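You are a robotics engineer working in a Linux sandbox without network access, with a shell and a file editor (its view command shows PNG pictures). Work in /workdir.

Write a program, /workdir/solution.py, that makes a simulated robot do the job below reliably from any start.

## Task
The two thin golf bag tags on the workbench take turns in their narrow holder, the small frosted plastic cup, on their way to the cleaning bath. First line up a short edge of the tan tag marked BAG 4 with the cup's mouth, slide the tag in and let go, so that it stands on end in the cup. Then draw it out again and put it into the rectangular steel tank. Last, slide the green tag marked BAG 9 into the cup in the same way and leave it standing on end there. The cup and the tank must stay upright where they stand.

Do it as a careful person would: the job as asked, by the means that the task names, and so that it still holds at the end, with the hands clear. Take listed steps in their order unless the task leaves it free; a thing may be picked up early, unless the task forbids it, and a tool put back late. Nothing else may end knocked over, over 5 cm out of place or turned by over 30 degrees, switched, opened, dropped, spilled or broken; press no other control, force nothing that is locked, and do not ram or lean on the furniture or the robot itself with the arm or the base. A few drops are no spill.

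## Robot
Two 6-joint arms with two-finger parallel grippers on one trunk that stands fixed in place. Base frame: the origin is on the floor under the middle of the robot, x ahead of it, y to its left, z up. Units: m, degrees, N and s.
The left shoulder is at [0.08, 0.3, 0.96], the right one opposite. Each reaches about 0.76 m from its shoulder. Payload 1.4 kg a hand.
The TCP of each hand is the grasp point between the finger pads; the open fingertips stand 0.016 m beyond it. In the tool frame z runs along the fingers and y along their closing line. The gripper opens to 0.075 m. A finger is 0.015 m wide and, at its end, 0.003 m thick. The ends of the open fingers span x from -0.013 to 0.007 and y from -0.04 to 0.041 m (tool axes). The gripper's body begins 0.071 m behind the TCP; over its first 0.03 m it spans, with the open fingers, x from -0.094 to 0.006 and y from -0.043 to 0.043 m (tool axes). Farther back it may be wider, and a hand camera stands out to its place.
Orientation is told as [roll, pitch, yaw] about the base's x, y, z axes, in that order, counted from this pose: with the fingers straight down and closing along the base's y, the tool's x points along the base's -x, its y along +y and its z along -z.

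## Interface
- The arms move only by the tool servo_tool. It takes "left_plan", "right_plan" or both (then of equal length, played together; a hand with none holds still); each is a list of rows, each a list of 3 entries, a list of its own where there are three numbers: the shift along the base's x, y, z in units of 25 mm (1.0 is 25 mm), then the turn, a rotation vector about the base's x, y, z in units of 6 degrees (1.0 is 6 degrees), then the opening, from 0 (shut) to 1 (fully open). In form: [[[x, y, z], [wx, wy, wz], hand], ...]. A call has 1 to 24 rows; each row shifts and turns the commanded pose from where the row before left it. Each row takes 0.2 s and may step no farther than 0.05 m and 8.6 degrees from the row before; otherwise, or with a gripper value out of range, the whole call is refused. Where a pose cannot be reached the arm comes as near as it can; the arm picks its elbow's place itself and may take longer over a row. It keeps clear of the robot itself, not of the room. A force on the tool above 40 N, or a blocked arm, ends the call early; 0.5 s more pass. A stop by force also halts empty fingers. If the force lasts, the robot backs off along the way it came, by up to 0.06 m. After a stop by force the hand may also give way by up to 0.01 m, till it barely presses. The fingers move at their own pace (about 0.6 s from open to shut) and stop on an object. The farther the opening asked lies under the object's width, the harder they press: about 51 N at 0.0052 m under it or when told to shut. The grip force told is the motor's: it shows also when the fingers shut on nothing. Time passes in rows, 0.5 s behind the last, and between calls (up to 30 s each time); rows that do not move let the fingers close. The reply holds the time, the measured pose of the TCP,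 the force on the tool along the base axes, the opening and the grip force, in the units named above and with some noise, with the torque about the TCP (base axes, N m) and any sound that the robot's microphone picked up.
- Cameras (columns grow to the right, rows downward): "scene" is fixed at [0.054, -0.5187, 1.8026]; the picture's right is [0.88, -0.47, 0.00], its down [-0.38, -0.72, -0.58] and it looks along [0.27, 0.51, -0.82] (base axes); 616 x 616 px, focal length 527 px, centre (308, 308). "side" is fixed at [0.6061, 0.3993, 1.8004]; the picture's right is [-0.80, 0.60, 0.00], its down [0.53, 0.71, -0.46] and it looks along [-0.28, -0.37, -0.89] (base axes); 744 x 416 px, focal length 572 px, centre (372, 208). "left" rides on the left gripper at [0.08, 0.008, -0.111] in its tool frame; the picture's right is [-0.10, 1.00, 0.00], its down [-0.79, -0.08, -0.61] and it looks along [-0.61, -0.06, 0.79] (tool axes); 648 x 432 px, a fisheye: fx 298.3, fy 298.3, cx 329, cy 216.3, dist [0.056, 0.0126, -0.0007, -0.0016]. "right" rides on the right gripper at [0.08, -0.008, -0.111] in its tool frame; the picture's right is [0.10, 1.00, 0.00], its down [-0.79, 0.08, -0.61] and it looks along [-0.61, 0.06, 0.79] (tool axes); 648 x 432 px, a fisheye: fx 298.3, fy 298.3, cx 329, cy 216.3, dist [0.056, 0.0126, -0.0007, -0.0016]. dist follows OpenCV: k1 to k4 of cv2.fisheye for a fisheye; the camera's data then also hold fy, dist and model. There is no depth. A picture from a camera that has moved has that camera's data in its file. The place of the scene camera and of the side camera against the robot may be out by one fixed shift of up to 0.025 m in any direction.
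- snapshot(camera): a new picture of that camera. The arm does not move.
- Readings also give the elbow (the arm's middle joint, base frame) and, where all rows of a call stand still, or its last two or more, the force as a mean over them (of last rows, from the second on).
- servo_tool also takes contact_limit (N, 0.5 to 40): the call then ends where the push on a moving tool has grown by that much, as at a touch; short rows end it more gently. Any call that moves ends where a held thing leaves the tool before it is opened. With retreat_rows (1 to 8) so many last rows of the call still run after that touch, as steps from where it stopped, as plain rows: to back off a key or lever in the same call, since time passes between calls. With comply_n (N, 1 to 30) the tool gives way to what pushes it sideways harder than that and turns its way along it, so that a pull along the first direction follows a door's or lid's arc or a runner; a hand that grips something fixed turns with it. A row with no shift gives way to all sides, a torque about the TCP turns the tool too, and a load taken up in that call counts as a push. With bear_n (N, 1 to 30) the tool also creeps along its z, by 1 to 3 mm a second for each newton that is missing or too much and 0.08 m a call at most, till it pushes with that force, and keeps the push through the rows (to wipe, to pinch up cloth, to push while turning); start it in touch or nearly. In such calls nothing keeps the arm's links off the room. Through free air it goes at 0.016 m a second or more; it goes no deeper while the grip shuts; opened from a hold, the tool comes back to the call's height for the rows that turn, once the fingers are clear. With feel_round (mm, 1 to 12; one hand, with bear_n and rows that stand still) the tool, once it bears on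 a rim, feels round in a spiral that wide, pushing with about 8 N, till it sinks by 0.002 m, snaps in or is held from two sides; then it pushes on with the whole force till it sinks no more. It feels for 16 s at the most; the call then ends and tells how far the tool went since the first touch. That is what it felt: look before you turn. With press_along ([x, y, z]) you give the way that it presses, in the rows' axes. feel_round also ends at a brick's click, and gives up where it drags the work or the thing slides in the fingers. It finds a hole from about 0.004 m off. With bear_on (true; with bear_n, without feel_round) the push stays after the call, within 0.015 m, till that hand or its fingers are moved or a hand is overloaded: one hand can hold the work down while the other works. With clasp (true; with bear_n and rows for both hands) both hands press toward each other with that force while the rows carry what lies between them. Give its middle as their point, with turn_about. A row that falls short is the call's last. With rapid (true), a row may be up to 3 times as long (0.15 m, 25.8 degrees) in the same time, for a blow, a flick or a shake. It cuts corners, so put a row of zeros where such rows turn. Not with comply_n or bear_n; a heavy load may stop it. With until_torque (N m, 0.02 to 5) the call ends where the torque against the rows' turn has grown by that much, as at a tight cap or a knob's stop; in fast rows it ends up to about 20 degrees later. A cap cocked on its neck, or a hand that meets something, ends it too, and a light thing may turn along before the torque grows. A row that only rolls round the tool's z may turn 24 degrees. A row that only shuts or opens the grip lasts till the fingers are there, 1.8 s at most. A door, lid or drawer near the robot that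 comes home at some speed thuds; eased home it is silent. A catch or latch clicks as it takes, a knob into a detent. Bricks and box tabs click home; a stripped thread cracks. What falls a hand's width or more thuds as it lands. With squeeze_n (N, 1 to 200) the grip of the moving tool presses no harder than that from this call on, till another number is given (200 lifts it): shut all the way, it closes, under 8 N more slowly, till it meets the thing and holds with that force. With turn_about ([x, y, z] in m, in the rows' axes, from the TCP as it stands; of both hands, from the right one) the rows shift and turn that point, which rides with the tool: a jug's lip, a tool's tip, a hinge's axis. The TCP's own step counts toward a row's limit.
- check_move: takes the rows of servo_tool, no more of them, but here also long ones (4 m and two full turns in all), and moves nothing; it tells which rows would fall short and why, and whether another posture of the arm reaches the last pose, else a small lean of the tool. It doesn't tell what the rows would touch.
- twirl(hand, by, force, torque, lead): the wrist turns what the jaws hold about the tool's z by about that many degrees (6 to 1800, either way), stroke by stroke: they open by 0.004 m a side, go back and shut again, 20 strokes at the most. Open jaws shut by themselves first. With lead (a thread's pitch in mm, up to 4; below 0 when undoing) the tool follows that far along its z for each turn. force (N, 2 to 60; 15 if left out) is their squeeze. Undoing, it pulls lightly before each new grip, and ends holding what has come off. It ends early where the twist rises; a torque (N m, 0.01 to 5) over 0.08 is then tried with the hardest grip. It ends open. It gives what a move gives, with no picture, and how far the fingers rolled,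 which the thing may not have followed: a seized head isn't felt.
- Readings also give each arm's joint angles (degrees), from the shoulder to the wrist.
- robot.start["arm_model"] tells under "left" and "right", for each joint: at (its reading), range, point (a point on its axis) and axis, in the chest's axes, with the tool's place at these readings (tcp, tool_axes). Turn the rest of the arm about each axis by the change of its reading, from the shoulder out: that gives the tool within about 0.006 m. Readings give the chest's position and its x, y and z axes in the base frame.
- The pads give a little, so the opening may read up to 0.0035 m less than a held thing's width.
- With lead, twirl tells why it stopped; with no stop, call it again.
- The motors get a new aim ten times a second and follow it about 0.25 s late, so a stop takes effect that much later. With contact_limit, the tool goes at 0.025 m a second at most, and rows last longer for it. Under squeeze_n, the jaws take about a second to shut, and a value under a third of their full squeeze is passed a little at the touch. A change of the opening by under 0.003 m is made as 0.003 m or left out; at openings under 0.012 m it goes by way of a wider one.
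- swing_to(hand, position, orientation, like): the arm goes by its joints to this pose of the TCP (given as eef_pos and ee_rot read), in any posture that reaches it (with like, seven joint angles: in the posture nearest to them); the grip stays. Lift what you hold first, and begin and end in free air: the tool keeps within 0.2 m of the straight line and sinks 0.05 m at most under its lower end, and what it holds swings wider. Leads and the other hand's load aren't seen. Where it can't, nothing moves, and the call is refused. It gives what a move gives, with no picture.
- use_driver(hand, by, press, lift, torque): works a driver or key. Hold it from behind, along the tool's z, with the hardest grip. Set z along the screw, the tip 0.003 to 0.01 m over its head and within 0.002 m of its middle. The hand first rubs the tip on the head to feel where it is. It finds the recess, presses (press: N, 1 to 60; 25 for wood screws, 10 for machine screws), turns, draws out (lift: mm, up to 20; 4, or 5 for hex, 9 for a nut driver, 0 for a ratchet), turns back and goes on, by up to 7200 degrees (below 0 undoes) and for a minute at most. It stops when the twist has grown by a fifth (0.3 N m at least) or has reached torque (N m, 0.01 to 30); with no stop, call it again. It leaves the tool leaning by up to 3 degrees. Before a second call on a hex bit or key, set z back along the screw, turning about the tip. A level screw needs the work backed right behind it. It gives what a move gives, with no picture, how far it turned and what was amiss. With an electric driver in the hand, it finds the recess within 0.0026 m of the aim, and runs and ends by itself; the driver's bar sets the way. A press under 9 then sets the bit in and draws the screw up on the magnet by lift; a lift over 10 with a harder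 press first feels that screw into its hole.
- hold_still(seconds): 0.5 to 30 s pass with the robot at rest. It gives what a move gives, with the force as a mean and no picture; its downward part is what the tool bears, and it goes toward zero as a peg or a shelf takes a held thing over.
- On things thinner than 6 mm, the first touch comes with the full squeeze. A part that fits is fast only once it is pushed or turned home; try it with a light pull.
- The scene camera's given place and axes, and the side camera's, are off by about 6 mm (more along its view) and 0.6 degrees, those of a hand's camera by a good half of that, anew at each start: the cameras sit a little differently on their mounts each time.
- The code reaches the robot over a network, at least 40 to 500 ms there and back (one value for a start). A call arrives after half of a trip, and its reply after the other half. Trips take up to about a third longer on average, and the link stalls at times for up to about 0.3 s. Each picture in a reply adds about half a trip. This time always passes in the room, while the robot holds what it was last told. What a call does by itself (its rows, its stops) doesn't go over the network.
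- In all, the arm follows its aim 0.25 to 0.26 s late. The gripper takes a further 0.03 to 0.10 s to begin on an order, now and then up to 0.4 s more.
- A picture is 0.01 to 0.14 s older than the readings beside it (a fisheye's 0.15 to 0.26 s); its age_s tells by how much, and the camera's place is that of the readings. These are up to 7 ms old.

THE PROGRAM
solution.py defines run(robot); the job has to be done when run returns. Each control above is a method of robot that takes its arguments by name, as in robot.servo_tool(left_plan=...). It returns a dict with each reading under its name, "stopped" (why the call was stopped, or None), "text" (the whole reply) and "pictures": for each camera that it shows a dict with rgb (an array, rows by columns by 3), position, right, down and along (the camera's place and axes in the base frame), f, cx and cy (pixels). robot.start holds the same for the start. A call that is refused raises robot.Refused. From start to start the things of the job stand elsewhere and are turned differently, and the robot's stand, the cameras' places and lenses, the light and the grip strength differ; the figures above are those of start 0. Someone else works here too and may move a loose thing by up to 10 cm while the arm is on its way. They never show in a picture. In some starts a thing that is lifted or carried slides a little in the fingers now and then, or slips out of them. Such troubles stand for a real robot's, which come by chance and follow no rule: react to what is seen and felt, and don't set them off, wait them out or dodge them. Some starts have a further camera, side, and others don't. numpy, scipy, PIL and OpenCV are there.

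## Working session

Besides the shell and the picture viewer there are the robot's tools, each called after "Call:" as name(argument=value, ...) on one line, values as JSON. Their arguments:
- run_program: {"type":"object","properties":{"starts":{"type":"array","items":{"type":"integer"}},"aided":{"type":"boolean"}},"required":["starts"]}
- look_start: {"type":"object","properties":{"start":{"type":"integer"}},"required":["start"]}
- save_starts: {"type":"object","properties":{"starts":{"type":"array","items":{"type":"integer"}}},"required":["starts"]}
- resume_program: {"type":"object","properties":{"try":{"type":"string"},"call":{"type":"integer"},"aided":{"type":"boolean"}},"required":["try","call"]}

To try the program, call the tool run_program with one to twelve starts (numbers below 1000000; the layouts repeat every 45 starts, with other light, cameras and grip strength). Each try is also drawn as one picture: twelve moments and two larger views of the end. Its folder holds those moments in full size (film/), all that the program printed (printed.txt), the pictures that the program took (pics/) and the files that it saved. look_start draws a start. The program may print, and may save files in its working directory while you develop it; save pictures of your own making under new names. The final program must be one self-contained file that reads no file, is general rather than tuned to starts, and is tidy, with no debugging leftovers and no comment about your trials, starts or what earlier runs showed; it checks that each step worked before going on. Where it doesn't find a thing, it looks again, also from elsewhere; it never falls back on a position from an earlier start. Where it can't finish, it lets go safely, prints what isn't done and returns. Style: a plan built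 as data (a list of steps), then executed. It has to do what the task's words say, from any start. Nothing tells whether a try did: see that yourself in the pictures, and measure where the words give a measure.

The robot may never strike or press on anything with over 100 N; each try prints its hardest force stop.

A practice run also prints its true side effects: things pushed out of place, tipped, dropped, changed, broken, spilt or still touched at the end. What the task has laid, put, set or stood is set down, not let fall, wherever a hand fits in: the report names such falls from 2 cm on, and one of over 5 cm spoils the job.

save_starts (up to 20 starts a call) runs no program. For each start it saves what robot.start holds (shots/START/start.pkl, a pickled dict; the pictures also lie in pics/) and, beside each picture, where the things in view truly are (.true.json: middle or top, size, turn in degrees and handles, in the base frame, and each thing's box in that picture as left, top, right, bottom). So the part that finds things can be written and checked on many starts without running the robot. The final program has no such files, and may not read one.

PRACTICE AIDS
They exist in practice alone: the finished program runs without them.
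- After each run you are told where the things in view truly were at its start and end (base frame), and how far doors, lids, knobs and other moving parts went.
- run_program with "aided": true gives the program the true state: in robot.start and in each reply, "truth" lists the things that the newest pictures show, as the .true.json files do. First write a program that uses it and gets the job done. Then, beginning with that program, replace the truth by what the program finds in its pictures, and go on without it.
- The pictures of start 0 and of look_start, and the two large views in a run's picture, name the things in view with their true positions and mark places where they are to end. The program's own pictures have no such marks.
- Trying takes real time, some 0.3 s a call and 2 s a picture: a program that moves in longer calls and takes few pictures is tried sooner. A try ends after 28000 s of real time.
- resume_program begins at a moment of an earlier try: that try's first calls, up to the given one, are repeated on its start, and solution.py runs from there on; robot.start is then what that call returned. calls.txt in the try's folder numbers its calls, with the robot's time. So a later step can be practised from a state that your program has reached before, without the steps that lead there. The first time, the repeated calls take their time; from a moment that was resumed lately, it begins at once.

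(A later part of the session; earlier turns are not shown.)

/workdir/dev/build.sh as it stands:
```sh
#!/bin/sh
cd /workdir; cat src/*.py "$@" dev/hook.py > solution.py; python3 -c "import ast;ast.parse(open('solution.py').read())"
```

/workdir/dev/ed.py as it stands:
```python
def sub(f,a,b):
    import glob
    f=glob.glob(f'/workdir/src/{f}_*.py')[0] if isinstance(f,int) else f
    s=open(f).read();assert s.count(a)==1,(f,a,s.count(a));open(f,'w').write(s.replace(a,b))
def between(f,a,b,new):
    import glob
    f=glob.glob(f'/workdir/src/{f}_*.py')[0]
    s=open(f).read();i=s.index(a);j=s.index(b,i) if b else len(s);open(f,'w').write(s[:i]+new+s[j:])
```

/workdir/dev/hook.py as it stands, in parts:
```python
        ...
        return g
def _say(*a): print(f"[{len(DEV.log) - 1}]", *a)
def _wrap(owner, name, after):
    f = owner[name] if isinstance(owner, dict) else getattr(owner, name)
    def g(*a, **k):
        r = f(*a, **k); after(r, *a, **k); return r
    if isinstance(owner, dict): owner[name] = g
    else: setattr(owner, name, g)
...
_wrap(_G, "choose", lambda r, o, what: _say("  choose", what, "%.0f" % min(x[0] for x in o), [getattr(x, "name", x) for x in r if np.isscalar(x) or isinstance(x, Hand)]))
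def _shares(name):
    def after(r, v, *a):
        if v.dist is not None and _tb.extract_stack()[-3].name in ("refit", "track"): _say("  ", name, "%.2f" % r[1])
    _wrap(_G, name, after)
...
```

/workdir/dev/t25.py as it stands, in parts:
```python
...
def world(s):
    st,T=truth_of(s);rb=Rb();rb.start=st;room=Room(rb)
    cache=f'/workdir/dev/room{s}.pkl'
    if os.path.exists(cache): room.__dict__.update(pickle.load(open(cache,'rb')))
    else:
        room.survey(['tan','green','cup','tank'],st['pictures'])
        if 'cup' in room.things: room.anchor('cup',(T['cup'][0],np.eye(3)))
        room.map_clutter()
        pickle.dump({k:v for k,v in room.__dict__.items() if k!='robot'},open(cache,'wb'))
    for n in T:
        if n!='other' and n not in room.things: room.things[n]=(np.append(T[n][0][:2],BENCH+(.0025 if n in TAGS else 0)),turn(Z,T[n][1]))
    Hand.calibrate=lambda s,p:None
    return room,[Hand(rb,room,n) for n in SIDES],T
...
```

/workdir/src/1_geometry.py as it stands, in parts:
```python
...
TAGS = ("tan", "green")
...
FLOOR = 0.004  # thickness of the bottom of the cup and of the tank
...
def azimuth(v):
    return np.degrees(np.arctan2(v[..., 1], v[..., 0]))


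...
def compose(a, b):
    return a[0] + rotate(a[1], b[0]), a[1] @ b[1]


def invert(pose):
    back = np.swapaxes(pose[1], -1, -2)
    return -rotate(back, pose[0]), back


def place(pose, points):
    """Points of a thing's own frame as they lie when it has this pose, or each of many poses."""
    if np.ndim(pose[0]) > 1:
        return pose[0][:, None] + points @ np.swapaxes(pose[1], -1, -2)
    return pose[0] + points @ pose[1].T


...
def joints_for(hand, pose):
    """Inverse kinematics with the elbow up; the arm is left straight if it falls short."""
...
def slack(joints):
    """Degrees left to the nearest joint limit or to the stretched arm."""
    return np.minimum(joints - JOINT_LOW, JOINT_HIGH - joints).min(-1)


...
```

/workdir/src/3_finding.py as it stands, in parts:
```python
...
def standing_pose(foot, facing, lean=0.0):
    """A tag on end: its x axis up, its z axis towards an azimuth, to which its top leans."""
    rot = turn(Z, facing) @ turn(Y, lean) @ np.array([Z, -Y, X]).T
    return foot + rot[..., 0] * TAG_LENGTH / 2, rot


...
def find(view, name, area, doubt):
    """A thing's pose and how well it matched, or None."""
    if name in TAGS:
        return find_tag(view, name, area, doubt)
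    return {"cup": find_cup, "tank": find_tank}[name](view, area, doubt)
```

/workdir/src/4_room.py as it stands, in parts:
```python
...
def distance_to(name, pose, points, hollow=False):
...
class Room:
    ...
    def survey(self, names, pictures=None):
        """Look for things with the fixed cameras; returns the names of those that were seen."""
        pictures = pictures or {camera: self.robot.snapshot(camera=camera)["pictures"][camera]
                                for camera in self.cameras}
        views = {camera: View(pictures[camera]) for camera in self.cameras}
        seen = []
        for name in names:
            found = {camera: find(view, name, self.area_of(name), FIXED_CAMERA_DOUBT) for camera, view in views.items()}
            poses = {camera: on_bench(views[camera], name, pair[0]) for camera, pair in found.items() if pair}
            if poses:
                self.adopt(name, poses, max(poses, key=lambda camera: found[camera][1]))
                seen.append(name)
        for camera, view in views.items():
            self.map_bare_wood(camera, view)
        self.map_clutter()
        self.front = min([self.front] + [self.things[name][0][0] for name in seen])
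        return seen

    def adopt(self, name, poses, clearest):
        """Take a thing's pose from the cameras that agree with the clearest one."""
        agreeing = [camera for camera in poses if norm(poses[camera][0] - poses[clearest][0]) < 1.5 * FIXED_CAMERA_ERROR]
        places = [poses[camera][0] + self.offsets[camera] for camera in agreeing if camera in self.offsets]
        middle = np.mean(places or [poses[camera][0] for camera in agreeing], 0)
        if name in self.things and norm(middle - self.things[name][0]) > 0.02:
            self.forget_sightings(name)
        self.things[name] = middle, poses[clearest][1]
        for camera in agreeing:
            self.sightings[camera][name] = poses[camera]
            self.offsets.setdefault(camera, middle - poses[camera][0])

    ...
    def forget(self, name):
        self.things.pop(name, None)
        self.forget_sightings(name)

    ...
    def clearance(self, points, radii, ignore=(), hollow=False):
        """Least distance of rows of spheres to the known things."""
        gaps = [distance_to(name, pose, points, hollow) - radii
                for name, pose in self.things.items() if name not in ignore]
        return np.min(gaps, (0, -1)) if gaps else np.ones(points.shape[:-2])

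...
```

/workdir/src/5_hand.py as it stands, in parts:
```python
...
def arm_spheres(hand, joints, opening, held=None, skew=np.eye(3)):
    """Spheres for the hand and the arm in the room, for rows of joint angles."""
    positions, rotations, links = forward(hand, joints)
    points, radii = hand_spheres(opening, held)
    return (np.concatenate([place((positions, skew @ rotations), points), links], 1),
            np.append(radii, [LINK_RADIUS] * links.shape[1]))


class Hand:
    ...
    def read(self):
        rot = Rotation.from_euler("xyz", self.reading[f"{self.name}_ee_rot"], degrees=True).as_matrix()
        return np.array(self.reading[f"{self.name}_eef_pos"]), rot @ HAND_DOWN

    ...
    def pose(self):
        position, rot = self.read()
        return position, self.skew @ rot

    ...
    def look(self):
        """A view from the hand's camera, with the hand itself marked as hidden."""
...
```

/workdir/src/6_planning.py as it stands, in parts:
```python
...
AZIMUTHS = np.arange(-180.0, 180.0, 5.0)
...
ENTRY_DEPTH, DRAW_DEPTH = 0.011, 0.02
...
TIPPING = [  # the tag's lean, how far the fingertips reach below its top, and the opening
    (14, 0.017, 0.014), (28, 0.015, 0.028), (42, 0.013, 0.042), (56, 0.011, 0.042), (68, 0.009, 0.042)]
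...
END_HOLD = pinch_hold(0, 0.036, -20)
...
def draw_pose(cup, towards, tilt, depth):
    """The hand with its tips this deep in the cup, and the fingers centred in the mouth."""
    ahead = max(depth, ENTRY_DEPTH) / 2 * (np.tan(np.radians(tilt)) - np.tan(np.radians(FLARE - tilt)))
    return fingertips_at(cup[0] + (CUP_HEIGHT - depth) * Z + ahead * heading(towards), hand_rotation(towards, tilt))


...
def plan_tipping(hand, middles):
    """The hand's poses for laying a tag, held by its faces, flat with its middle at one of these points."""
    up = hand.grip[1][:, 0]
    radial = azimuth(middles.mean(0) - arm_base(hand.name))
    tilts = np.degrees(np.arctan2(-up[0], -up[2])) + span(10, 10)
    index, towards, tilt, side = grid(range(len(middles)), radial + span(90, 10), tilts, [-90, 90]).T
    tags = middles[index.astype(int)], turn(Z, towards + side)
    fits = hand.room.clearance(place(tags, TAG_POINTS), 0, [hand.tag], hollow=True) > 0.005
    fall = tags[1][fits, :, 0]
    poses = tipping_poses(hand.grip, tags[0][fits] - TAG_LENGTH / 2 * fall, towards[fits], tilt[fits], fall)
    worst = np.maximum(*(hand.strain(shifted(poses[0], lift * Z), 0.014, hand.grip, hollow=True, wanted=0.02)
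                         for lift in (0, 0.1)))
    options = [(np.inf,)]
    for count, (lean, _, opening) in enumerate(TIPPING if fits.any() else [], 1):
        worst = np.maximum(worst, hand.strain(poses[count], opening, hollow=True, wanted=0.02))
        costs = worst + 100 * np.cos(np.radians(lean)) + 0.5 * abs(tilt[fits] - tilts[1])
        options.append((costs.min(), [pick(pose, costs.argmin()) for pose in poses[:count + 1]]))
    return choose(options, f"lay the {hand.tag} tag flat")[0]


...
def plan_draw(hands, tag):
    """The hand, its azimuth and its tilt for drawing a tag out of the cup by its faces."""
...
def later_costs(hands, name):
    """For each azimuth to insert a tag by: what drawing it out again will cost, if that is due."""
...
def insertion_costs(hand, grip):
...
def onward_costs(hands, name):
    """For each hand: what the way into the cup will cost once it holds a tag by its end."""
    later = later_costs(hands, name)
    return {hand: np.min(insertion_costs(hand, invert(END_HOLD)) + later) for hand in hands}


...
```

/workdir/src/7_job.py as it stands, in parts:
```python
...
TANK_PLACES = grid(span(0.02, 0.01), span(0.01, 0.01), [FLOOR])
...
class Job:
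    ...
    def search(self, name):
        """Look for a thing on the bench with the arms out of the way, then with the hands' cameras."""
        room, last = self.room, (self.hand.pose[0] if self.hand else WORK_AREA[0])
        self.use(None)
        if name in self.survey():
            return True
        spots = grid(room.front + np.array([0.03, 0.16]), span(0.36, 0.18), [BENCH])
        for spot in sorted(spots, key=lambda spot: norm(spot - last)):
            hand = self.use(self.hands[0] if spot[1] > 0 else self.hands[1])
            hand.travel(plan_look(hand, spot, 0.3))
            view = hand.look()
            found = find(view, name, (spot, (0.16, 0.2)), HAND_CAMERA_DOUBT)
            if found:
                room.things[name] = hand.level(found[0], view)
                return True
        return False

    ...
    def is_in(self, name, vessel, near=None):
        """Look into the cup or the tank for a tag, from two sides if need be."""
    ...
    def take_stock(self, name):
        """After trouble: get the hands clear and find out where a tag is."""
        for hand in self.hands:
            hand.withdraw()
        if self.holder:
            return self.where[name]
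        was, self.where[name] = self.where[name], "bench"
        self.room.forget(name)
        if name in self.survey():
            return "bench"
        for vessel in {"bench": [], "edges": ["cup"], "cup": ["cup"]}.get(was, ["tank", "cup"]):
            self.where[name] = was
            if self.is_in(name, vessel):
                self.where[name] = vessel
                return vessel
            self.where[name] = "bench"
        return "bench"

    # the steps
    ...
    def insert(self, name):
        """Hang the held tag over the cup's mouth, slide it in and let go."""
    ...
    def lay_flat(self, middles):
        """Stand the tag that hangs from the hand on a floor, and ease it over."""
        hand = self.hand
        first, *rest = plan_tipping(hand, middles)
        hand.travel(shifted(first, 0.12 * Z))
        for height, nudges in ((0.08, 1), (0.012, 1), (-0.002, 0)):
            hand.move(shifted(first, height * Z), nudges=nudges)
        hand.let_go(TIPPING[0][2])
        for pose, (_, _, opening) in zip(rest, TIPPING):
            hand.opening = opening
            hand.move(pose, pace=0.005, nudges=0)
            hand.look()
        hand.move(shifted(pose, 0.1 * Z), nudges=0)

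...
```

```bash
cd /workdir; cat > /tmp/e1.py <<'EOF'
import sys; sys.path.insert(0,'/workdir/dev')
from ed import *
sub(7,'''        for vessel in {"bench": [], "edges": ["cup"], "cup": ["cup"]}.get(was, ["tank", "cup"]):
            self.where[name] = was
            if self.is_in(name, vessel):
                self.where[name] = vessel
                return vessel
            self.where[name] = "bench"
        return "bench"
''','''        for vessel in {"bench": [], "edges": ["cup"], "cup": ["cup"]}.get(was, ["tank", "cup"]):
            if self.is_in(name, vessel):
                self.where[name] = vessel
                break
        return self.where[name]
''')
sub(4,'''            if poses:
''','''            if name in TAGS:
                poses = {camera: pose for camera, pose in poses.items() if not self.in_tank(camera, pose[0])}
            if poses:
''')
sub(4,'''    def adopt(self''','''    def in_tank(self, camera, point):
        return "tank" in self.things and distance_to("tank", self.things["tank"], point + self.offsets.get(camera, 0)) < 0

    def adopt(self''')
sub('/workdir/dev/t25.py',"np.eye(3)))\n","np.eye(3)),True)\n")
EOF
python3 /tmp/e1.py; sh dev/build.sh
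cat > dev/t29.py <<'EOF'
src=open('dev/t25.py').read().split("if __name__")[0];exec(src)
np.set_printoptions(precision=0)
_c=choose
def choose(o,w):
    global LAST;LAST=min(x[0] for x in o);return _c(o,w)
for s in range(int(sys.argv[1]),int(sys.argv[2])):
    room,hands,T=world(s);t=time.time();o=f'{s:2d}'
    try:
        on=onward_costs(hands,'tan');h=min(on,key=on.get)
        c=insertion_costs(h,invert(END_HOLD))+later_costs(hands,'tan');tw=AZIMUTHS[c.argmin()]
        room.forget('tan')
        h2,t2,tilt=plan_draw(hands,standing_pose(room.things['cup'][0],tw));o+=f' ins {h.name[0]} {c.min():.0f} draw {h2.name[0]} {LAST:.0f} tilt {tilt}'
        cup=room.things['cup'];h2.tag='tan';h2.grip=compose(invert(draw_pose(cup,t2,tilt,DRAW_DEPTH)),standing_pose(cup[0]+FLOOR*Z,t2+90))
        t1=time.time();P=plan_tipping(h2,place(room.things['tank'],TANK_PLACES))
        gaps=[]
        for p,op in zip(P,[.014]+[x[2] for x in TIPPING]):
            pts,r=arm_spheres(h2.name,h2.joints_for(p),op);gaps.append(room.clearance(pts,r,hollow=True)[0]*1000)
        fall=P[-1][0]-P[0][0]
        o+=f' tip n={len(P)-1} cost {LAST:.0f} gaps {np.array(gaps)} slack {min(slack(h2.joints_for(p)) for p in P):.0f} fall-vs-tank {(azimuth(fall)-azimuth(room.things["tank"][1][:,0])+90)%180-90:.0f} {time.time()-t1:.1f}s'
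    except Trouble as e: o+=' '+str(e)
    print(o,f'{time.time()-t:.1f}s',flush=True)
EOF
(python3 dev/t29.py 0 23 > /tmp/a.txt 2>&1 &  python3 dev/t29.py 23 45 > /tmp/b.txt 2>&1; wait); cat /tmp/a.txt /tmp/b.txt
```

```text
 0 ins r 5 draw l 3 tilt 40 tip n=5 cost 49 gaps [15. 22. 26. 22. 20. 13.] slack 44 fall-vs-tank 21 0.4s 0.5s
 1 ins r 0 draw l 0 tilt 30 tip n=5 cost 46 gaps [12. 23. 26. 22. 21. 13.] slack 47 fall-vs-tank -12 0.3s 0.5s
 2 ins r 2 draw l 2 tilt 30 tip n=5 cost 45 gaps [13. 24. 27. 23. 22. 13.] slack 45 fall-vs-tank 10 0.4s 0.5s
 3 ins l 16 draw r 16 tilt 50 tip n=3 cost 90 gaps [29. 24. 20. 12.] slack 39 fall-vs-tank -3 0.2s 0.4s
 4 ins r 0 draw l 0 tilt 30 tip n=5 cost 46 gaps [13. 24. 27. 24. 23. 12.] slack 40 fall-vs-tank 8 0.3s 0.5s
 5 ins r 0 draw l 0 tilt 30 tip n=5 cost 47 gaps [12. 22. 25. 21. 20. 14.] slack 29 fall-vs-tank 14 0.4s 0.5s
 6 ins l 2 draw r 3 tilt 40 tip n=4 cost 92 gaps [ 6. 16. 19. 15.  8.] slack 41 fall-vs-tank -86 0.1s 0.2s
 7 ins r 17 draw l 17 tilt 50 tip n=5 cost 57 gaps [12. 26. 29. 29. 19. 10.] slack 39 fall-vs-tank 14 0.4s 0.5s
 8 ins r 52 draw l 52 tilt 60 tip n=5 cost 71 gaps [10. 29. 31. 24. 14.  6.] slack 26 fall-vs-tank 18 0.3s 0.4s
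 9 ins r 3 draw l 3 tilt 40 tip n=5 cost 54 gaps [15. 21. 24. 20. 18. 11.] slack 28 fall-vs-tank 26 0.3s 0.5s
10 ins r 76 draw l 65 tilt 60 tip n=5 cost 84 gaps [ 7. 19. 22. 17.  5.  3.] slack 24 fall-vs-tank 32 0.2s 0.4s
11 ins r 3 draw l 3 tilt 40 tip n=5 cost 49 gaps [15. 23. 26. 22. 21. 13.] slack 46 fall-vs-tank 21 0.4s 0.6s
12 ins r 28 draw l 25 tilt 50 tip n=5 cost 61 gaps [11. 23. 25. 24. 21. 12.] slack 25 fall-vs-tank 19 0.2s 0.3s
13 ins r 29 draw r 22 tilt 50 tip n=3 cost 82 gaps [13. 24. 27. 16.] slack 42 fall-vs-tank -31 0.2s 0.3s
14 ins r 9 draw l 4 tilt 40 tip n=5 cost 51 gaps [16. 24. 27. 24. 23. 13.] slack 43 fall-vs-tank 18 0.3s 0.4s
15 ins l 18 draw r 18 tilt 50 tip n=3 cost 105 gaps [ 8. 17. 14.  8.] slack 39 fall-vs-tank 7 0.1s 0.3s
16 ins l 0 draw r 0 tilt 30 tip n=5 cost 47 gaps [12. 22. 25. 21. 20. 14.] slack 39 fall-vs-tank 14 0.3s 0.4s
17 ins l 3 draw r 3 tilt 40 tip n=5 cost 78 gaps [ 9. 14. 14.  7.  7.  5.] slack 37 fall-vs-tank 47 0.2s 0.3s
18 ins l 22 draw r 22 tilt 50 tip n=4 cost 94 gaps [11. 23. 16.  9.  5.] slack 37 fall-vs-tank 24 0.1s 0.2s
19 ins l 8 draw r 3 tilt 40 tip n=4 cost 92 gaps [ 6. 16. 20. 20.  7.] slack 56 fall-vs-tank -88 0.2s 0.4s
20 ins r 393 draw l 82 tilt 60 tip n=5 cost 67 gaps [ 9. 27. 31. 25. 15.  7.] slack 53 fall-vs-tank -20 0.4s 0.5s
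21 ins r 6 draw l 3 tilt 40 tip n=5 cost 50 gaps [15. 23. 26. 22. 21. 13.] slack 43 fall-vs-tank -20 0.4s 0.6s
22 ins r 3 draw l 3 tilt 40 tip n=5 cost 55 gaps [15. 21. 24. 19. 18. 11.] slack 29 fall-vs-tank -27 0.3s 0.5s
23 ins r 0 draw l 0 tilt 30 tip n=5 cost 46 gaps [13. 23. 27. 23. 22. 13.] slack 40 fall-vs-tank 10 0.3s 0.5s
24 ins l 3 draw r 3 tilt 40 tip n=4 cost 93 gaps [ 6. 11.  5.  7.  9.] slack 47 fall-vs-tank 83 0.1s 0.3s
25 ins r 5 draw l 3 tilt 40 tip n=5 cost 51 gaps [16. 24. 27. 24. 22. 13.] slack 35 fall-vs-tank 18 0.4s 0.6s
26 ins l 3 draw r 3 tilt 40 tip n=5 cost 84 gaps [ 4. 11. 15. 15. 14.  3.] slack 30 fall-vs-tank -8 0.1s 0.3s
27 ins r 24 draw l 21 tilt 50 tip n=5 cost 65 gaps [11. 22. 26. 25. 15.  8.] slack 23 fall-vs-tank 22 0.3s 0.5s
28 ins l 15 draw r 15 tilt 50 tip n=3 cost 92 gaps [18. 25. 19. 11.] slack 42 fall-vs-tank 14 0.2s 0.4s
29 ins r 4 draw l 2 tilt 30 tip n=5 cost 46 gaps [13. 24. 27. 24. 23. 12.] slack 40 fall-vs-tank 8 0.3s 0.4s
30 ins r 0 draw l 0 tilt 30 tip n=4 cost 75 gaps [18. 28. 29. 25. 14.] slack 31 fall-vs-tank -30 0.3s 0.5s
31 ins r 10 draw l 9 tilt 40 tip n=5 cost 51 gaps [11. 26. 29. 28. 19. 11.] slack 46 fall-vs-tank -6 0.4s 0.6s
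32 ins l 3 draw r 3 tilt 40 tip n=4 cost 73 gaps [16. 29. 27. 18. 11.] slack 36 fall-vs-tank -1 0.1s 0.3s
33 ins r 6 draw r 1 tilt 30 tip n=5 cost 63 gaps [13. 24. 29. 26. 17.  8.] slack 44 fall-vs-tank -1 0.2s 0.3s
34 ins r 20 draw l 18 tilt 50 tip n=5 cost 61 gaps [ 9. 26. 30. 26. 15.  8.] slack 25 fall-vs-tank -11 0.3s 0.4s
35 ins r 12 draw r 3 tilt 30 tip n=5 cost 60 gaps [16. 26. 31. 27. 18.  9.] slack 39 fall-vs-tank -2 0.1s 0.2s
36 ins r 13 draw r 6 tilt 40 tip n=5 cost 49 gaps [15. 22. 25. 21. 20. 14.] slack 41 fall-vs-tank -22 0.2s 0.3s
37 ins r 0 draw l 0 tilt 30 tip n=5 cost 46 gaps [12. 23. 26. 22. 21. 13.] slack 40 fall-vs-tank -12 0.3s 0.5s
38 ins r 14 draw l 14 tilt 50 tip n=5 cost 62 gaps [13. 28. 31. 30. 17.  9.] slack 46 fall-vs-tank -12 0.2s 0.3s
39 ins r 0 draw l 0 tilt 30 tip n=5 cost 46 gaps [13. 23. 27. 23. 22. 13.] slack 44 fall-vs-tank -10 0.3s 0.4s
40 ins r 6 draw l 4 tilt 40 tip n=5 cost 51 gaps [11. 26. 29. 28. 19. 11.] slack 29 fall-vs-tank 6 0.3s 0.5s
41 ins r 0 draw l 0 tilt 30 tip n=5 cost 46 gaps [13. 24. 27. 24. 22. 13.] slack 43 fall-vs-tank 9 0.4s 0.5s
42 ins r 2 draw l 1 tilt 30 tip n=5 cost 48 gaps [13. 24. 27. 24. 23. 13.] slack 28 fall-vs-tank -9 0.2s 0.3s
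43 ins r 30 draw r 22 tilt 50 tip n=5 cost 86 gaps [ 3. 17. 21. 19.  8.  3.] slack 51 fall-vs-tank -84 0.2s 0.3s
44 ins r 0 draw l 0 tilt 30 tip n=5 cost 46 gaps [12. 22. 26. 22. 20. 13.] slack 48 fall-vs-tank -13 0.3s 0.6s
```

```bash
cd /workdir; cat > /tmp/e1.py <<'EOF'
import sys; sys.path.insert(0,'/workdir/dev')
from ed import *
sub(6,'costs = worst + 100 * np.cos(np.radians(lean)) + 0.5 * abs(tilt[fits] - tilts[1])','costs = worst + 60 * np.cos(np.radians(lean)) + 0.3 * abs(tilt[fits] - tilts[1])')
sub(7,'''        for height, nudges in ((0.08, 1),''','''        hand.look()
        for height, nudges in ((0.08, 1),''')
h='/workdir/dev/hook.py'
sub(h,'def _say(*a): print(f"[{len(DEV.log) - 1}]", *a)','''_out = open("trace.txt", "w"); _print = print
def print(*a): _print(*a); _print(*a, file=_out, flush=True)
def _say(*a): _print(f"[{len(DEV.log) - 1}]", *a, file=_out, flush=True)''')
sub(h,'def _shares(name):','''_wrap(_G, "tag_share_of_tank", lambda r, v, t: _say("  in tank %.2f" % r))
_wrap(Job, "take_stock", lambda r, j, n: print("  stock", n, r, "at call", len(DEV.log) - 1))
def _shares(name):''')
EOF
python3 /tmp/e1.py; sh dev/build.sh
```

```text
(no output)
```

Call:
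run_program(starts=[1,2,3,6], aided=true)

```text
start 1: the program ran to its end; ended at 39 s after 22 calls; force stops 0; side effects: none; picture: runs/010_start1/film.png
truly, at the start (base frame, m): bag tag middle [0.371, -0.074, 0.882], turned 119.0 degrees; dosing cup top [0.449, 0.067, 0.884], turned -62.0 degrees; ultrasonic pot top [0.456, 0.245, 0.884], turned -84.0 degrees; bag tag middle [0.475, -0.103, 0.882], turned -48.0 degrees; screw of the shaft vise middle [0.29, -0.57, 0.961], turned to 0.0 degrees (shut 0.0, open 2880.0); lift-out tank of the ultrasonic bath middle [0.456, 0.245, 0.93], turned -84.0 degrees; jaw of the shaft vise middle [0.419, -0.57, 0.944], slid to 0.0 (shut 0.0, open 0.048); wooden shoe brush middle [0.57, 0.3, 0.899], turned -90.0 degrees; clear dosing cup middle [0.449, 0.067, 0.925], turned -62.0 degrees; red ball marker middle [0.476, -0.3, 0.882], turned 90.0 degrees; trolley battery middle [0.57, 0.505, 0.955], turned -90.0 degrees; blow button of the air compressor middle [0.615, -0.365, 0.932], slid to -0.0 (shut 0.0, open 0.003)
truly, at the end (base frame, m): bag tag middle [0.397, -0.011, 0.882], turned 116.0 degrees; dosing cup top [0.449, 0.067, 0.884], turned -62.0 degrees; ultrasonic pot top [0.456, 0.245, 0.884], turned -84.0 degrees; bag tag middle [0.475, -0.103, 0.882], turned -48.0 degrees; clear dosing cup middle [0.449, 0.067, 0.925], turned -62.0 degrees; red ball marker middle [0.476, -0.3, 0.882], turned 90.0 degrees; lift-out tank of the ultrasonic bath middle [0.456, 0.245, 0.93], turned -84.0 degrees; polishing cloth middle [0.702, 0.068, 0.883], its own corners [[0.603, 0.171, 0.884], [0.597, -0.026, 0.883], [0.796, -0.032, 0.883], [0.802, 0.165, 0.884]], 100% lying open; trolley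 battery middle [0.57, 0.505, 0.955], turned -90.0 degrees; blow button of the air compressor middle [0.615, -0.365, 0.932], slid to -0.0 (shut 0.0, open 0.003); wooden shoe brush middle [0.57, 0.3, 0.899], turned -90.0 degrees; trolley battery middle [0.57, 0.675, 0.955], turned -90.0 degrees
truly, parts that move: screw of the shaft vise turns from 0 (shut) to 2880 (open) degrees: 0 at the start, 0 to 0 on the way, 0 at the end; jaw of the shaft vise slides from 0 (shut) to 48 (open) mm: 0 at the start, 0 to 0 on the way, 0 at the end; blow button of the air compressor slides from 0 (shut) to 3 (open) mm: -0 at the start, -0 to -0 on the way, -0 at the end
pick up the tan tag
  trouble: the tan tag has gone from under the hand
  trouble: the right arm stopped: it fell short
  trouble: the right arm stopped: it fell short
  trouble: the right arm stopped: it fell short
  trouble: the right arm stopped: it fell short
  trouble: the right arm stopped: it fell short
  trouble: the right arm stopped: it fell short
  trouble: the right arm stopped: it fell short
  trouble: the right arm stopped: it fell short
  trouble: the right arm stopped: it fell short
  trouble: the right arm stopped: it fell short
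  trouble: the right arm stopped: it fell short
  trouble: the right arm stopped: it fell short
  trouble: the right arm stopped: it fell short
  trouble: the right arm stopped: it fell short
  trouble: the right arm stopped: it fell short
Not done: pick up the tan tag; stand the tan tag in the cup; draw the tan tag out of the cup; put the tan tag into the tank; pick up the green tag; stand the green tag in the cup
calls 22 cpu 16

start 2: the program ran to its end; ended at 322 s after 204 calls; force stops 0; side effects: none; picture: runs/010_start2/film.png
truly, at the start (base frame, m): bag tag middle [0.397, -0.06, 0.882], turned -171.0 degrees; dosing cup top [0.467, 0.042, 0.884], turned -7.0 degrees; ultrasonic pot top [0.487, 0.228, 0.884], turned -116.0 degrees; bag tag middle [0.433, -0.158, 0.882], turned 61.0 degrees; screw of the shaft vise middle [0.29, -0.37, 0.961], turned to 0.0 degrees (shut 0.0, open 2880.0); jaw of the shaft vise middle [0.419, -0.37, 0.944], slid to 0.0 (shut 0.0, open 0.048); lift-out tank of the ultrasonic bath middle [0.487, 0.228, 0.93], turned -116.0 degrees; clear dosing cup middle [0.467, 0.042, 0.925], turned -7.0 degrees; wooden shoe brush middle [0.57, 0.5, 0.899], turned -90.0 degrees; red ball marker middle [0.52, -0.259, 0.882], turned 90.0 degrees; power switch of the shoe buffer middle [0.593, -0.67, 0.97], turned to -7.0 degrees (shut -7.0, open 7.0); polishing cloth middle [0.702, 0.268, 0.883], its own corners [[0.603, 0.371, 0.884], [0.597, 0.174, 0.883], [0.796, 0.168, 0.883], [0.802, 0.365, 0.884]], 100% lying open
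truly, at the end (base frame, m): dosing cup top [0.466, 0.043, 0.884], turned -8.0 degrees; ultrasonic pot top [0.482, 0.228, 0.884], turned -118.0 degrees; bag tag middle [0.434, -0.059, 0.882], turned 153.0 degrees; screw of the shaft vise middle [0.29, -0.37, 0.961], turned to 0.0 degrees (shut 0.0, open 2880.0); jaw of the shaft vise middle [0.419, -0.37, 0.944], slid to 0.0 (shut 0.0, open 0.048); wooden shoe brush middle [0.57, 0.5, 0.899], turned -90.0 degrees; trolley battery middle [0.57, 0.705, 0.955], turned -90.0 degrees
truly, parts that move: screw of the shaft vise turns from 0 (shut) to 2880 (open) degrees: 0 at the start, 0 to 0 on the way, 0 at the end; jaw of the shaft vise slides from 0 (shut) to 48 (open) mm: 0 at the start, 0 to 0 on the way, 0 at the end; power switch of the shoe buffer turns from -7 (shut) to 7 (open) degrees: -7 at the start, -7 to -7 on the way, -7 at the end; blow button of the air compressor slides from 0 (shut) to 3 (open) mm: -0 at the start, -0 to -0 on the way, -0 at the end; green tees drawer of the parts cabinet slides from 0 (shut) to 110 (open) mm: 0 at the start, 0 to 0 on the way, 0 at the end; orange tees drawer of the parts cabinet slides from 0 (shut) to 110 (open) mm: 0 at the start, 0 to 0 on the way, 0 at the end
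pick up the tan tag
  trouble: the tan tag has gone from under the hand
  stock tan bench at call 12
pick up the tan tag
stand the tan tag in the cup
  trouble: the cup has gone from under the hand
  stock tan edges at call 58
pick up the tan tag
stand the tan tag in the cup
  trouble: the cup has gone from under the hand
  stock tan edges at call 67
pick up the tan tag
stand the tan tag in the cup
draw the tan tag out of the cup
put the tan tag into the tank
pick up the green tag
stand the green tag in the cup
  trouble: the green tag is not seen in the hand
  stock green edges at call 185
pick up the green tag
  trouble: the green tag is not seen in the hand
  stock green edges at call 186
pick up the green tag
  trouble: the green tag is not seen in the hand
  stock green edges at call 187
pick up the green tag
  trouble: the green tag is not seen in the hand
  stock green edges at call 188
pick up the green tag
  trouble: the green tag is not seen in the hand
  stock green edges at call 189
pick up the green tag
  trouble: the green tag is not seen in the hand
  stock green edges at call 190
pick up the green tag
  trouble: the green tag is not seen in the hand
  stock green edges at call 191
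pick up the green tag
  trouble: the green tag is not seen in the hand
  stock green edges at call 192
pick up the green tag
  trouble: the green tag is not seen in the hand
  stock green edges at call 193
pick up the green tag
  trouble: the green tag is not seen in the hand
Not done: pick up the green tag; stand the green tag in the cup
calls 204 cpu 91

start 3: the program ran to its end; ended at 315 s after 183 calls; force stops 0; side effects: none; picture: runs/010_start3/film.png
truly, at the start (base frame, m): bag tag middle [0.46, -0.29, 0.882], turned -22.0 degrees; dosing cup top [0.511, -0.053, 0.884], turned -107.0 degrees; ultrasonic pot top [0.449, 0.208, 0.884], turned -32.0 degrees; bag tag middle [0.541, -0.186, 0.882], turned -89.0 degrees; lift-out tank of the ultrasonic bath middle [0.449, 0.208, 0.93], turned -32.0 degrees; red ball marker middle [0.57, -0.384, 0.882], turned 90.0 degrees; clear dosing cup middle [0.511, -0.053, 0.925], turned -107.0 degrees; trolley battery middle [0.62, 0.355, 0.955], turned -90.0 degrees; trolley battery middle [0.62, 0.525, 0.955], turned -90.0 degrees; start button of the shoe dryer middle [0.543, 0.668, 0.915], slid to -0.0 (shut 0.0, open 0.003); wooden shoe brush middle [0.62, 0.15, 0.899], turned -90.0 degrees; blow button of the air compressor middle [0.665, -0.515, 0.932], slid to -0.0 (shut 0.0, open 0.003); power switch of the air compressor middle [0.503, 0.31, 0.525], turned to -7.0 degrees (shut -7.0, open 7.0); screw of the shaft vise middle [0.34, -0.72, 0.961], turned to 0.0 degrees (shut 0.0, open 2880.0)
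truly, at the end (base frame, m): bag tag middle [0.461, 0.185, 0.905], turned -27.0 degrees; dosing cup top [0.512, -0.054, 0.884], turned -108.0 degrees; ultrasonic pot top [0.449, 0.208, 0.884], turned -32.0 degrees; bag tag middle [0.49, -0.179, 0.882], turned -89.0 degrees; screw of the shaft vise middle [0.34, -0.72, 0.961], turned to 0.0 degrees (shut 0.0, open 2880.0); jaw of the shaft vise middle [0.469, -0.72, 0.944], slid to 0.0 (shut 0.0, open 0.048); red ball marker middle [0.57, -0.384, 0.882], turned 90.0 degrees
truly, parts that move: start button of the shoe dryer slides from 0 (shut) to 3 (open) mm: -0 at the start, -0 to -0 on the way, -0 at the end; blow button of the air compressor slides from 0 (shut) to 3 (open) mm: -0 at the start, -0 to -0 on the way, -0 at the end; power switch of the air compressor turns from -7 (shut) to 7 (open) degrees: -7 at the start, -7 to -7 on the way, -7 at the end; screw of the shaft vise turns from 0 (shut) to 2880 (open) degrees: 0 at the start, 0 to 0 on the way, 0 at the end; jaw of the shaft vise slides from 0 (shut) to 48 (open) mm: 0 at the start, 0 to 0 on the way, 0 at the end; green tees drawer of the parts cabinet slides from 0 (shut) to 110 (open) mm: 0 at the start, 0 to 0 on the way, 0 at the end; power switch of the battery charger turns from -7 (shut) to 7 (open) degrees: -7 at the start, -7 to -7 on the way, -7 at the end
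pick up the tan tag
stand the tan tag in the cup
draw the tan tag out of the cup
put the tan tag into the tank
pick up the green tag
  trouble: the green tag has gone from under the hand
  trouble: the right arm stopped: it fell short
  trouble: the right arm stopped: it fell short
  trouble: the right arm stopped: it fell short
  trouble: the right arm stopped: it fell short
  trouble: the right arm stopped: it fell short
  trouble: the right arm stopped: it fell short
  stock green bench at call 127
pick up the green tag
stand the green tag in the cup
  trouble: the green tag is not seen in the hand
  stock green edges at call 150
pick up the green tag
  trouble: the green tag is not seen in the hand
  stock green edges at call 151
pick up the green tag
  trouble: the green tag is not seen in the hand
  stock green edges at call 152
pick up the green tag
  trouble: the green tag is not seen in the hand
  stock green edges at call 153
pick up the green tag
stand the green tag in the cup
  trouble: the green tag is not seen in the hand
  stock green edges at call 162
pick up the green tag
stand the green tag in the cup
  trouble: the green tag is not seen in the hand
  trouble: the right arm stopped: it fell short
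Not done: stand the green tag in the cup
calls 183 cpu 66

start 6: the program ran to its end; ended at 424 s after 226 calls; force stops 0; side effects: none; picture: runs/010_start6/film.png
truly, at the start (base frame, m): bag tag middle [0.341, -0.167, 0.882], turned 101.0 degrees; dosing cup top [0.488, -0.137, 0.884], turned 8.0 degrees; ultrasonic pot top [0.489, 0.059, 0.884], turned -2.0 degrees; bag tag middle [0.456, -0.352, 0.882], turned -80.0 degrees; screw of the shaft vise middle [0.29, -0.62, 0.961], turned to 0.0 degrees (shut 0.0, open 2880.0); jaw of the shaft vise middle [0.419, -0.62, 0.944], slid to 0.0 (shut 0.0, open 0.048); wooden shoe brush middle [0.57, 0.25, 0.899], turned -90.0 degrees; trolley battery middle [0.57, 0.455, 0.955], turned -90.0 degrees; red ball marker middle [0.52, -0.417, 0.882], turned 90.0 degrees; lift-out tank of the ultrasonic bath middle [0.489, 0.059, 0.93], turned -2.0 degrees; blow button of the air compressor middle [0.615, -0.415, 0.932], slid to -0.0 (shut 0.0, open 0.003); clear dosing cup middle [0.488, -0.137, 0.925], turned 8.0 degrees; trolley battery middle [0.57, 0.625, 0.955], turned -90.0 degrees
truly, at the end (base frame, m): bag tag middle [0.364, -0.399, 0.882], turned -145.0 degrees; dosing cup top [0.486, -0.135, 0.884], turned 10.0 degrees; ultrasonic pot top [0.489, 0.059, 0.884], turned -2.0 degrees; bag tag middle [0.477, -0.257, 0.882], turned -80.0 degrees; screw of the shaft vise middle [0.29, -0.62, 0.961], turned to 0.0 degrees (shut 0.0, open 2880.0); jaw of the shaft vise middle [0.419, -0.62, 0.944], slid to 0.0 (shut 0.0, open 0.048); red ball marker middle [0.52, -0.417, 0.882], turned 90.0 degrees; trolley battery middle [0.57, 0.455, 0.955], turned -90.0 degrees; trolley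 battery middle [0.57, 0.625, 0.955], turned -90.0 degrees; start button of the shoe dryer middle [0.493, 0.768, 0.915], slid to -0.0 (shut 0.0, open 0.003)
truly, parts that move: screw of the shaft vise turns from 0 (shut) to 2880 (open) degrees: 0 at the start, 0 to 0 on the way, 0 at the end; jaw of the shaft vise slides from 0 (shut) to 48 (open) mm: 0 at the start, 0 to 0 on the way, 0 at the end; blow button of the air compressor slides from 0 (shut) to 3 (open) mm: -0 at the start, -0 to -0 on the way, -0 at the end; start button of the shoe dryer slides from 0 (shut) to 3 (open) mm: -0 at the start, -0 to -0 on the way, -0 at the end; black tees drawer of the parts cabinet slides from 0 (shut) to 110 (open) mm: 0 at the start, 0 to 0 on the way, 0 at the end; orange tees drawer of the parts cabinet slides from 0 (shut) to 110 (open) mm: 0 at the start, 0 to 0 on the way, 0 at the end
pick up the tan tag
stand the tan tag in the cup
  trouble: the cup has gone from under the hand
  stock tan edges at call 24
pick up the tan tag
stand the tan tag in the cup
  trouble: the cup has gone from under the hand
  stock tan edges at call 33
pick up the tan tag
stand the tan tag in the cup
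  trouble: the cup has gone from under the hand
  stock tan edges at call 42
pick up the tan tag
stand the tan tag in the cup
  trouble: the cup has gone from under the hand
  stock tan edges at call 51
pick up the tan tag
stand the tan tag in the cup
draw the tan tag out of the cup
put the tan tag into the tank
  trouble: there is no way to lay the tan tag flat
  stock tan faces at call 106
put the tan tag into the tank
  trouble: the tank is not where it was seen
  stock tan faces at call 115
put the tan tag into the tank
  trouble: the tank is not where it was seen
  stock tan faces at call 128
put the tan tag into the tank
  trouble: the tank is not where it was seen
  stock tan faces at call 141
put the tan tag into the tank
  trouble: the tank is not where it was seen
  stock tan faces at call 154
put the tan tag into the tank
  trouble: the tank is not where it was seen
  stock tan faces at call 167
put the tan tag into the tank
  trouble: the tank is not where it was seen
  stock tan faces at call 180
put the tan tag into the tank
  trouble: the tank is not where it was seen
  stock tan faces at call 193
put the tan tag into the tank
  trouble: the tank is not where it was seen
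Not done: put the tan tag into the tank; pick up the green tag; stand the green tag in the cup
calls 226 cpu 95
```

```bash
cd /workdir; head -20 runs/010_start1/trace.txt; python3 - <<'EOF'
import pickle
L=pickle.load(open('runs/010_start1/log.pkl','rb'))
for i in (6,8,10,11,12):
    n,k,r=L[i];print(i,n,k if i>8 else '');print(r['right_eef_pos'],r['right_ee_rot'],r['right_joint angles']);print(r['text'][:500] if i==10 else '')
EOF
echo; grep -n -B3 -A12 "fell short" runs/010_start3/trace.txt | head -60
```

```text
[0]   survey {'tan': (381, -77), 'green': (484, -106), 'cup': (458, 59), 'tank': (469, 234)}
pick up the tan tag
[0]   choose pinch the tan tag 26 ['right', 0.064]
[1]   travel l [ 200.  520. 1130.] az 55 tilt 30 slack 8 miss [-2.1 -2.2 -2.9]
[1]   choose look from close by 3 []
[2]   travel r [ 336.6 -103.2 1029.6] az 35 tilt 20 slack 21 miss [-1.7 -0.4 -0.1]
[4]   survey {'tan': (381, -77), 'green': (484, -106), 'cup': (459, 60), 'tank': (468, 234)}
[5]   find tan 1.0
[5]   level [370.4 -77.2 883.1] yaw 117 skew [-0.7 -0.5  0. ]
[5]   choose pinch the tan tag 11 ['right', 0.064]
[6]   travel r [351.  -39.8 947.8] az 117 tilt -20 slack 3 miss [-0.  -0.6  1.3]
[7]    fit_label 0.02
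  trouble: the tan tag has gone from under the hand
[8]   ! None ['right hand out of reach, approached as far as the arm can: row 2 (row 2: joint 4 at its end (1 is at the shoulder); short by 0.019 m and 0.0 degrees)']
  trouble: the right arm stopped: it fell short
[9]   ! None ['right hand out of reach, approached as far as the arm can: row 1 (row 1: joint 4 at its end (1 is at the shoulder); short by 0.012 m and 0.0 degrees)']
  trouble: the right arm stopped: it fell short
[10]   ! None ['right hand out of reach, approached as far as the arm can: row 1 (row 1: joint 4 at its end (1 is at the shoulder); short by 0.017 m and 0.0 degrees)']
  trouble: the right arm stopped: it fell short
[11]   ! None ['right hand out of reach, approached as far as the arm can: row 1 (row 1: joint 4 at its end (1 is at the shoulder); short by 0.017 m and 0.0 degrees)']
6 servo_tool 
[0.351, -0.0404, 0.9491] [-0.1, 18.6, 116.7] [54.2, 38.2, 0.0, 65.9, 84.6, 106.5, -61.3]

8 servo_tool 
[0.3512, -0.0409, 0.9612] [0.0, 18.8, 117.3] [54.3, 38.2, 0.0, 63.3, 87.3, 106.7, -61.7]

10 servo_tool {'right_plan': [[[0.0, 0.0, 0.7939919963323305], [0.0, 0.0, 0.0], 0.8533333333333334], [[0.0, 0.0, 0.7939919963323305], [0.0, 0.0, 0.0], 0.8533333333333334], [[0.0, 0.0, 0.7939919963323305], [0.0, 0.0, 0.0], 0.8533333333333334], [[0.0, 0.0, 0.0], [0.0, 0.0, 0.0], 0.8533333333333334]]}
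[0.3505, -0.0417, 0.9644] [-0.1, 18.8, 117.2] [54.3, 37.7, 0.0, 63.4, 87.6, 106.8, -61.7]
clock: 29.1
left_eef_pos: [0.1976, 0.5181, 1.1279]
left_ee_rot: [0.1, -29.0, 54.9]
left_contact_force: [-0.4, -0.3, -1.8]
left_moment: [-0.02, 0.03, -0.01]
left_gripper_width: 0.075
left_gripper_force: 0.1
left_joint angles: [-58.2, -10.9, 0.0, 80.9, 81.0, 88.5, -2.8]
left_elbow: [0.044, 0.2749, 1.219]
right_eef_pos: [0.3505, -0.0417, 0.9644]
right_ee_rot: [-0.1, 18.8, 117.2]
right_contact_force: [3.1, 3.9, 1.1]
right_moment: [0.04, 0.01, -0.01]
right_gripper_width: 0.064
right_gripper_force: 0.
11 servo_tool {'right_plan': [[[0.0, 0.0, 0.7591229570974001], [0.0, 0.0, 0.0], 0.8533333333333334], [[0.0, 0.0, 0.7591229570973956], [0.0, 0.0, 0.0], 0.8533333333333334], [[0.0, 0.0, 0.7591229570974001], [0.0, 0.0, 0.0], 0.8533333333333334], [[0.0, 0.0, 0.0], [0.0, 0.0, 0.0], 0.8533333333333334]]}
[0.3504, -0.0427, 0.9659] [-0.1, 18.8, 117.3] [54.2, 37.5, 0.0, 63.3, 87.8, 106.8, -61.8]

12 servo_tool {'right_plan': [[[0.0, 0.0, 0.7391104847046481], [0.0, 0.0, 0.0], 0.8533333333333334], [[0.0, 0.0, 0.7391104847046481], [0.0, 0.0, 0.0], 0.8533333333333334], [[0.0, 0.0, 0.7391104847046481], [0.0, 0.0, 0.0], 0.8533333333333334], [[0.0, 0.0, 0.0], [0.0, 0.0, 0.0], 0.8533333333333334]]}
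[0.3499, -0.0431, 0.9696] [-0.7, 18.6, 117.1] [54.3, 36.8, 0.0, 63.6, 87.8, 106.8, -61.8]


153-[117]    fit_label 0.00
154-  trouble: the green tag has gone from under the hand
155-[118]   ! None ['right hand out of reach, approached as far as the arm can: row 4 (row 4: joint 4 at its end (1 is at the shoulder); short by 0.009 m and 0.0 degrees)']
156:  trouble: the right arm stopped: it fell short
157-[119]   ! None ['right hand out of reach, approached as far as the arm can: row 1 (row 1: joint 4 at its end (1 is at the shoulder); short by 0.01 m and 0.0 degrees)']
158:  trouble: the right arm stopped: it fell short
159-[120]   ! None ['right hand out of reach, approached as far as the arm can: row 1 (row 1: joint 4 at its end (1 is at the shoulder); short by 0.009 m and 0.0 degrees)']
160:  trouble: the right arm stopped: it fell short
161-[121]   ! None ['right hand out of reach, approached as far as the arm can: row 1 (row 1: joint 4 at its end (1 is at the shoulder); short by 0.01 m and 0.0 degrees)']
162:  trouble: the right arm stopped: it fell short
163-[122]   ! None ['right hand out of reach, approached as far as the arm can: row 1 (row 1: joint 4 at its end (1 is at the shoulder); short by 0.008 m and 0.0 degrees)']
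164:  trouble: the right arm stopped: it fell short
165-[123]   ! None ['right hand out of reach, approached as far as the arm can: row 1 (row 1: joint 4 at its end (1 is at the shoulder); short by 0.014 m and 0.0 degrees)']
166:  trouble: the right arm stopped: it fell short
167-[124]   ! None ['right hand out of reach, approached as far as the arm can: row 1 (row 1: joint 4 at its end (1 is at the shoulder); short by 0.013 m and 0.0 degrees)']
168-[127]   survey {'green': (466, -140), 'cup': (510, -52), 'tank': (448, 212)}
169-  stock green bench at call 127
170-pick up the green tag
171-[127]   choose pinch the green tag 0 ['right', 0.064]
172-[127]   choose look from close by 3 []
173-[128]   travel r [ 417.6 -150.4 1027.2] az 21 tilt 20 slack 23 miss [ 1.3 -0.6 -3. ]
174-[130]   survey {'green': (467, -140), 'cup': (510, -52), 'tank': (448, 212)}
175-[131]   find green 1.0
176-[131]   level [ 467.8 -138.7  888.9] yaw 88 skew [ 0.9  3.3 -0. ]
177-[131]   choose pinch the green tag 0 ['right', 0.064]
178-[132]   travel r [ 466.6 -180.7  953.6] az -92 tilt -20 slack 23 miss [ 0.7 -0.2  5.4]
--
290-[176]   move r [ 491.5 -224.1  894.2] miss [-0.3  0.7  0.2] [-0.1  0.1  0.3] F [-0.1, -0.1, 2.4]
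291-[177]   opening 0.0629 0.0627
292-[179]   ! None ['right hand out of reach, approached as far as the arm can: row 4 (row 4: joint 4 at its end (1 is at the shoulder); short by 0.018 m and 0.0 degrees)']
293:  trouble: the right arm stopped: it fell short
294-[180]   ! None ['right hand out of reach, approached as far as the arm can: row 1 (row 1: joint 4 at its end (1 is at the shoulder); short by 0.008 m and 0.0 degrees)']
295-[182]   ! None ['right hand out of reach, approached as far as the arm can: row 1 (row 1: joint 4 at its end (1 is at the shoulder); short by 0.006 m and 0.0 degrees)']
296-[183]   travel r [ 200. -520. 1130.] az -55 tilt 30 slack 11 miss [  0.3   0.5 -18.9]
297-Not done: stand the green tag in the cup
298-calls 183 cpu 66
```

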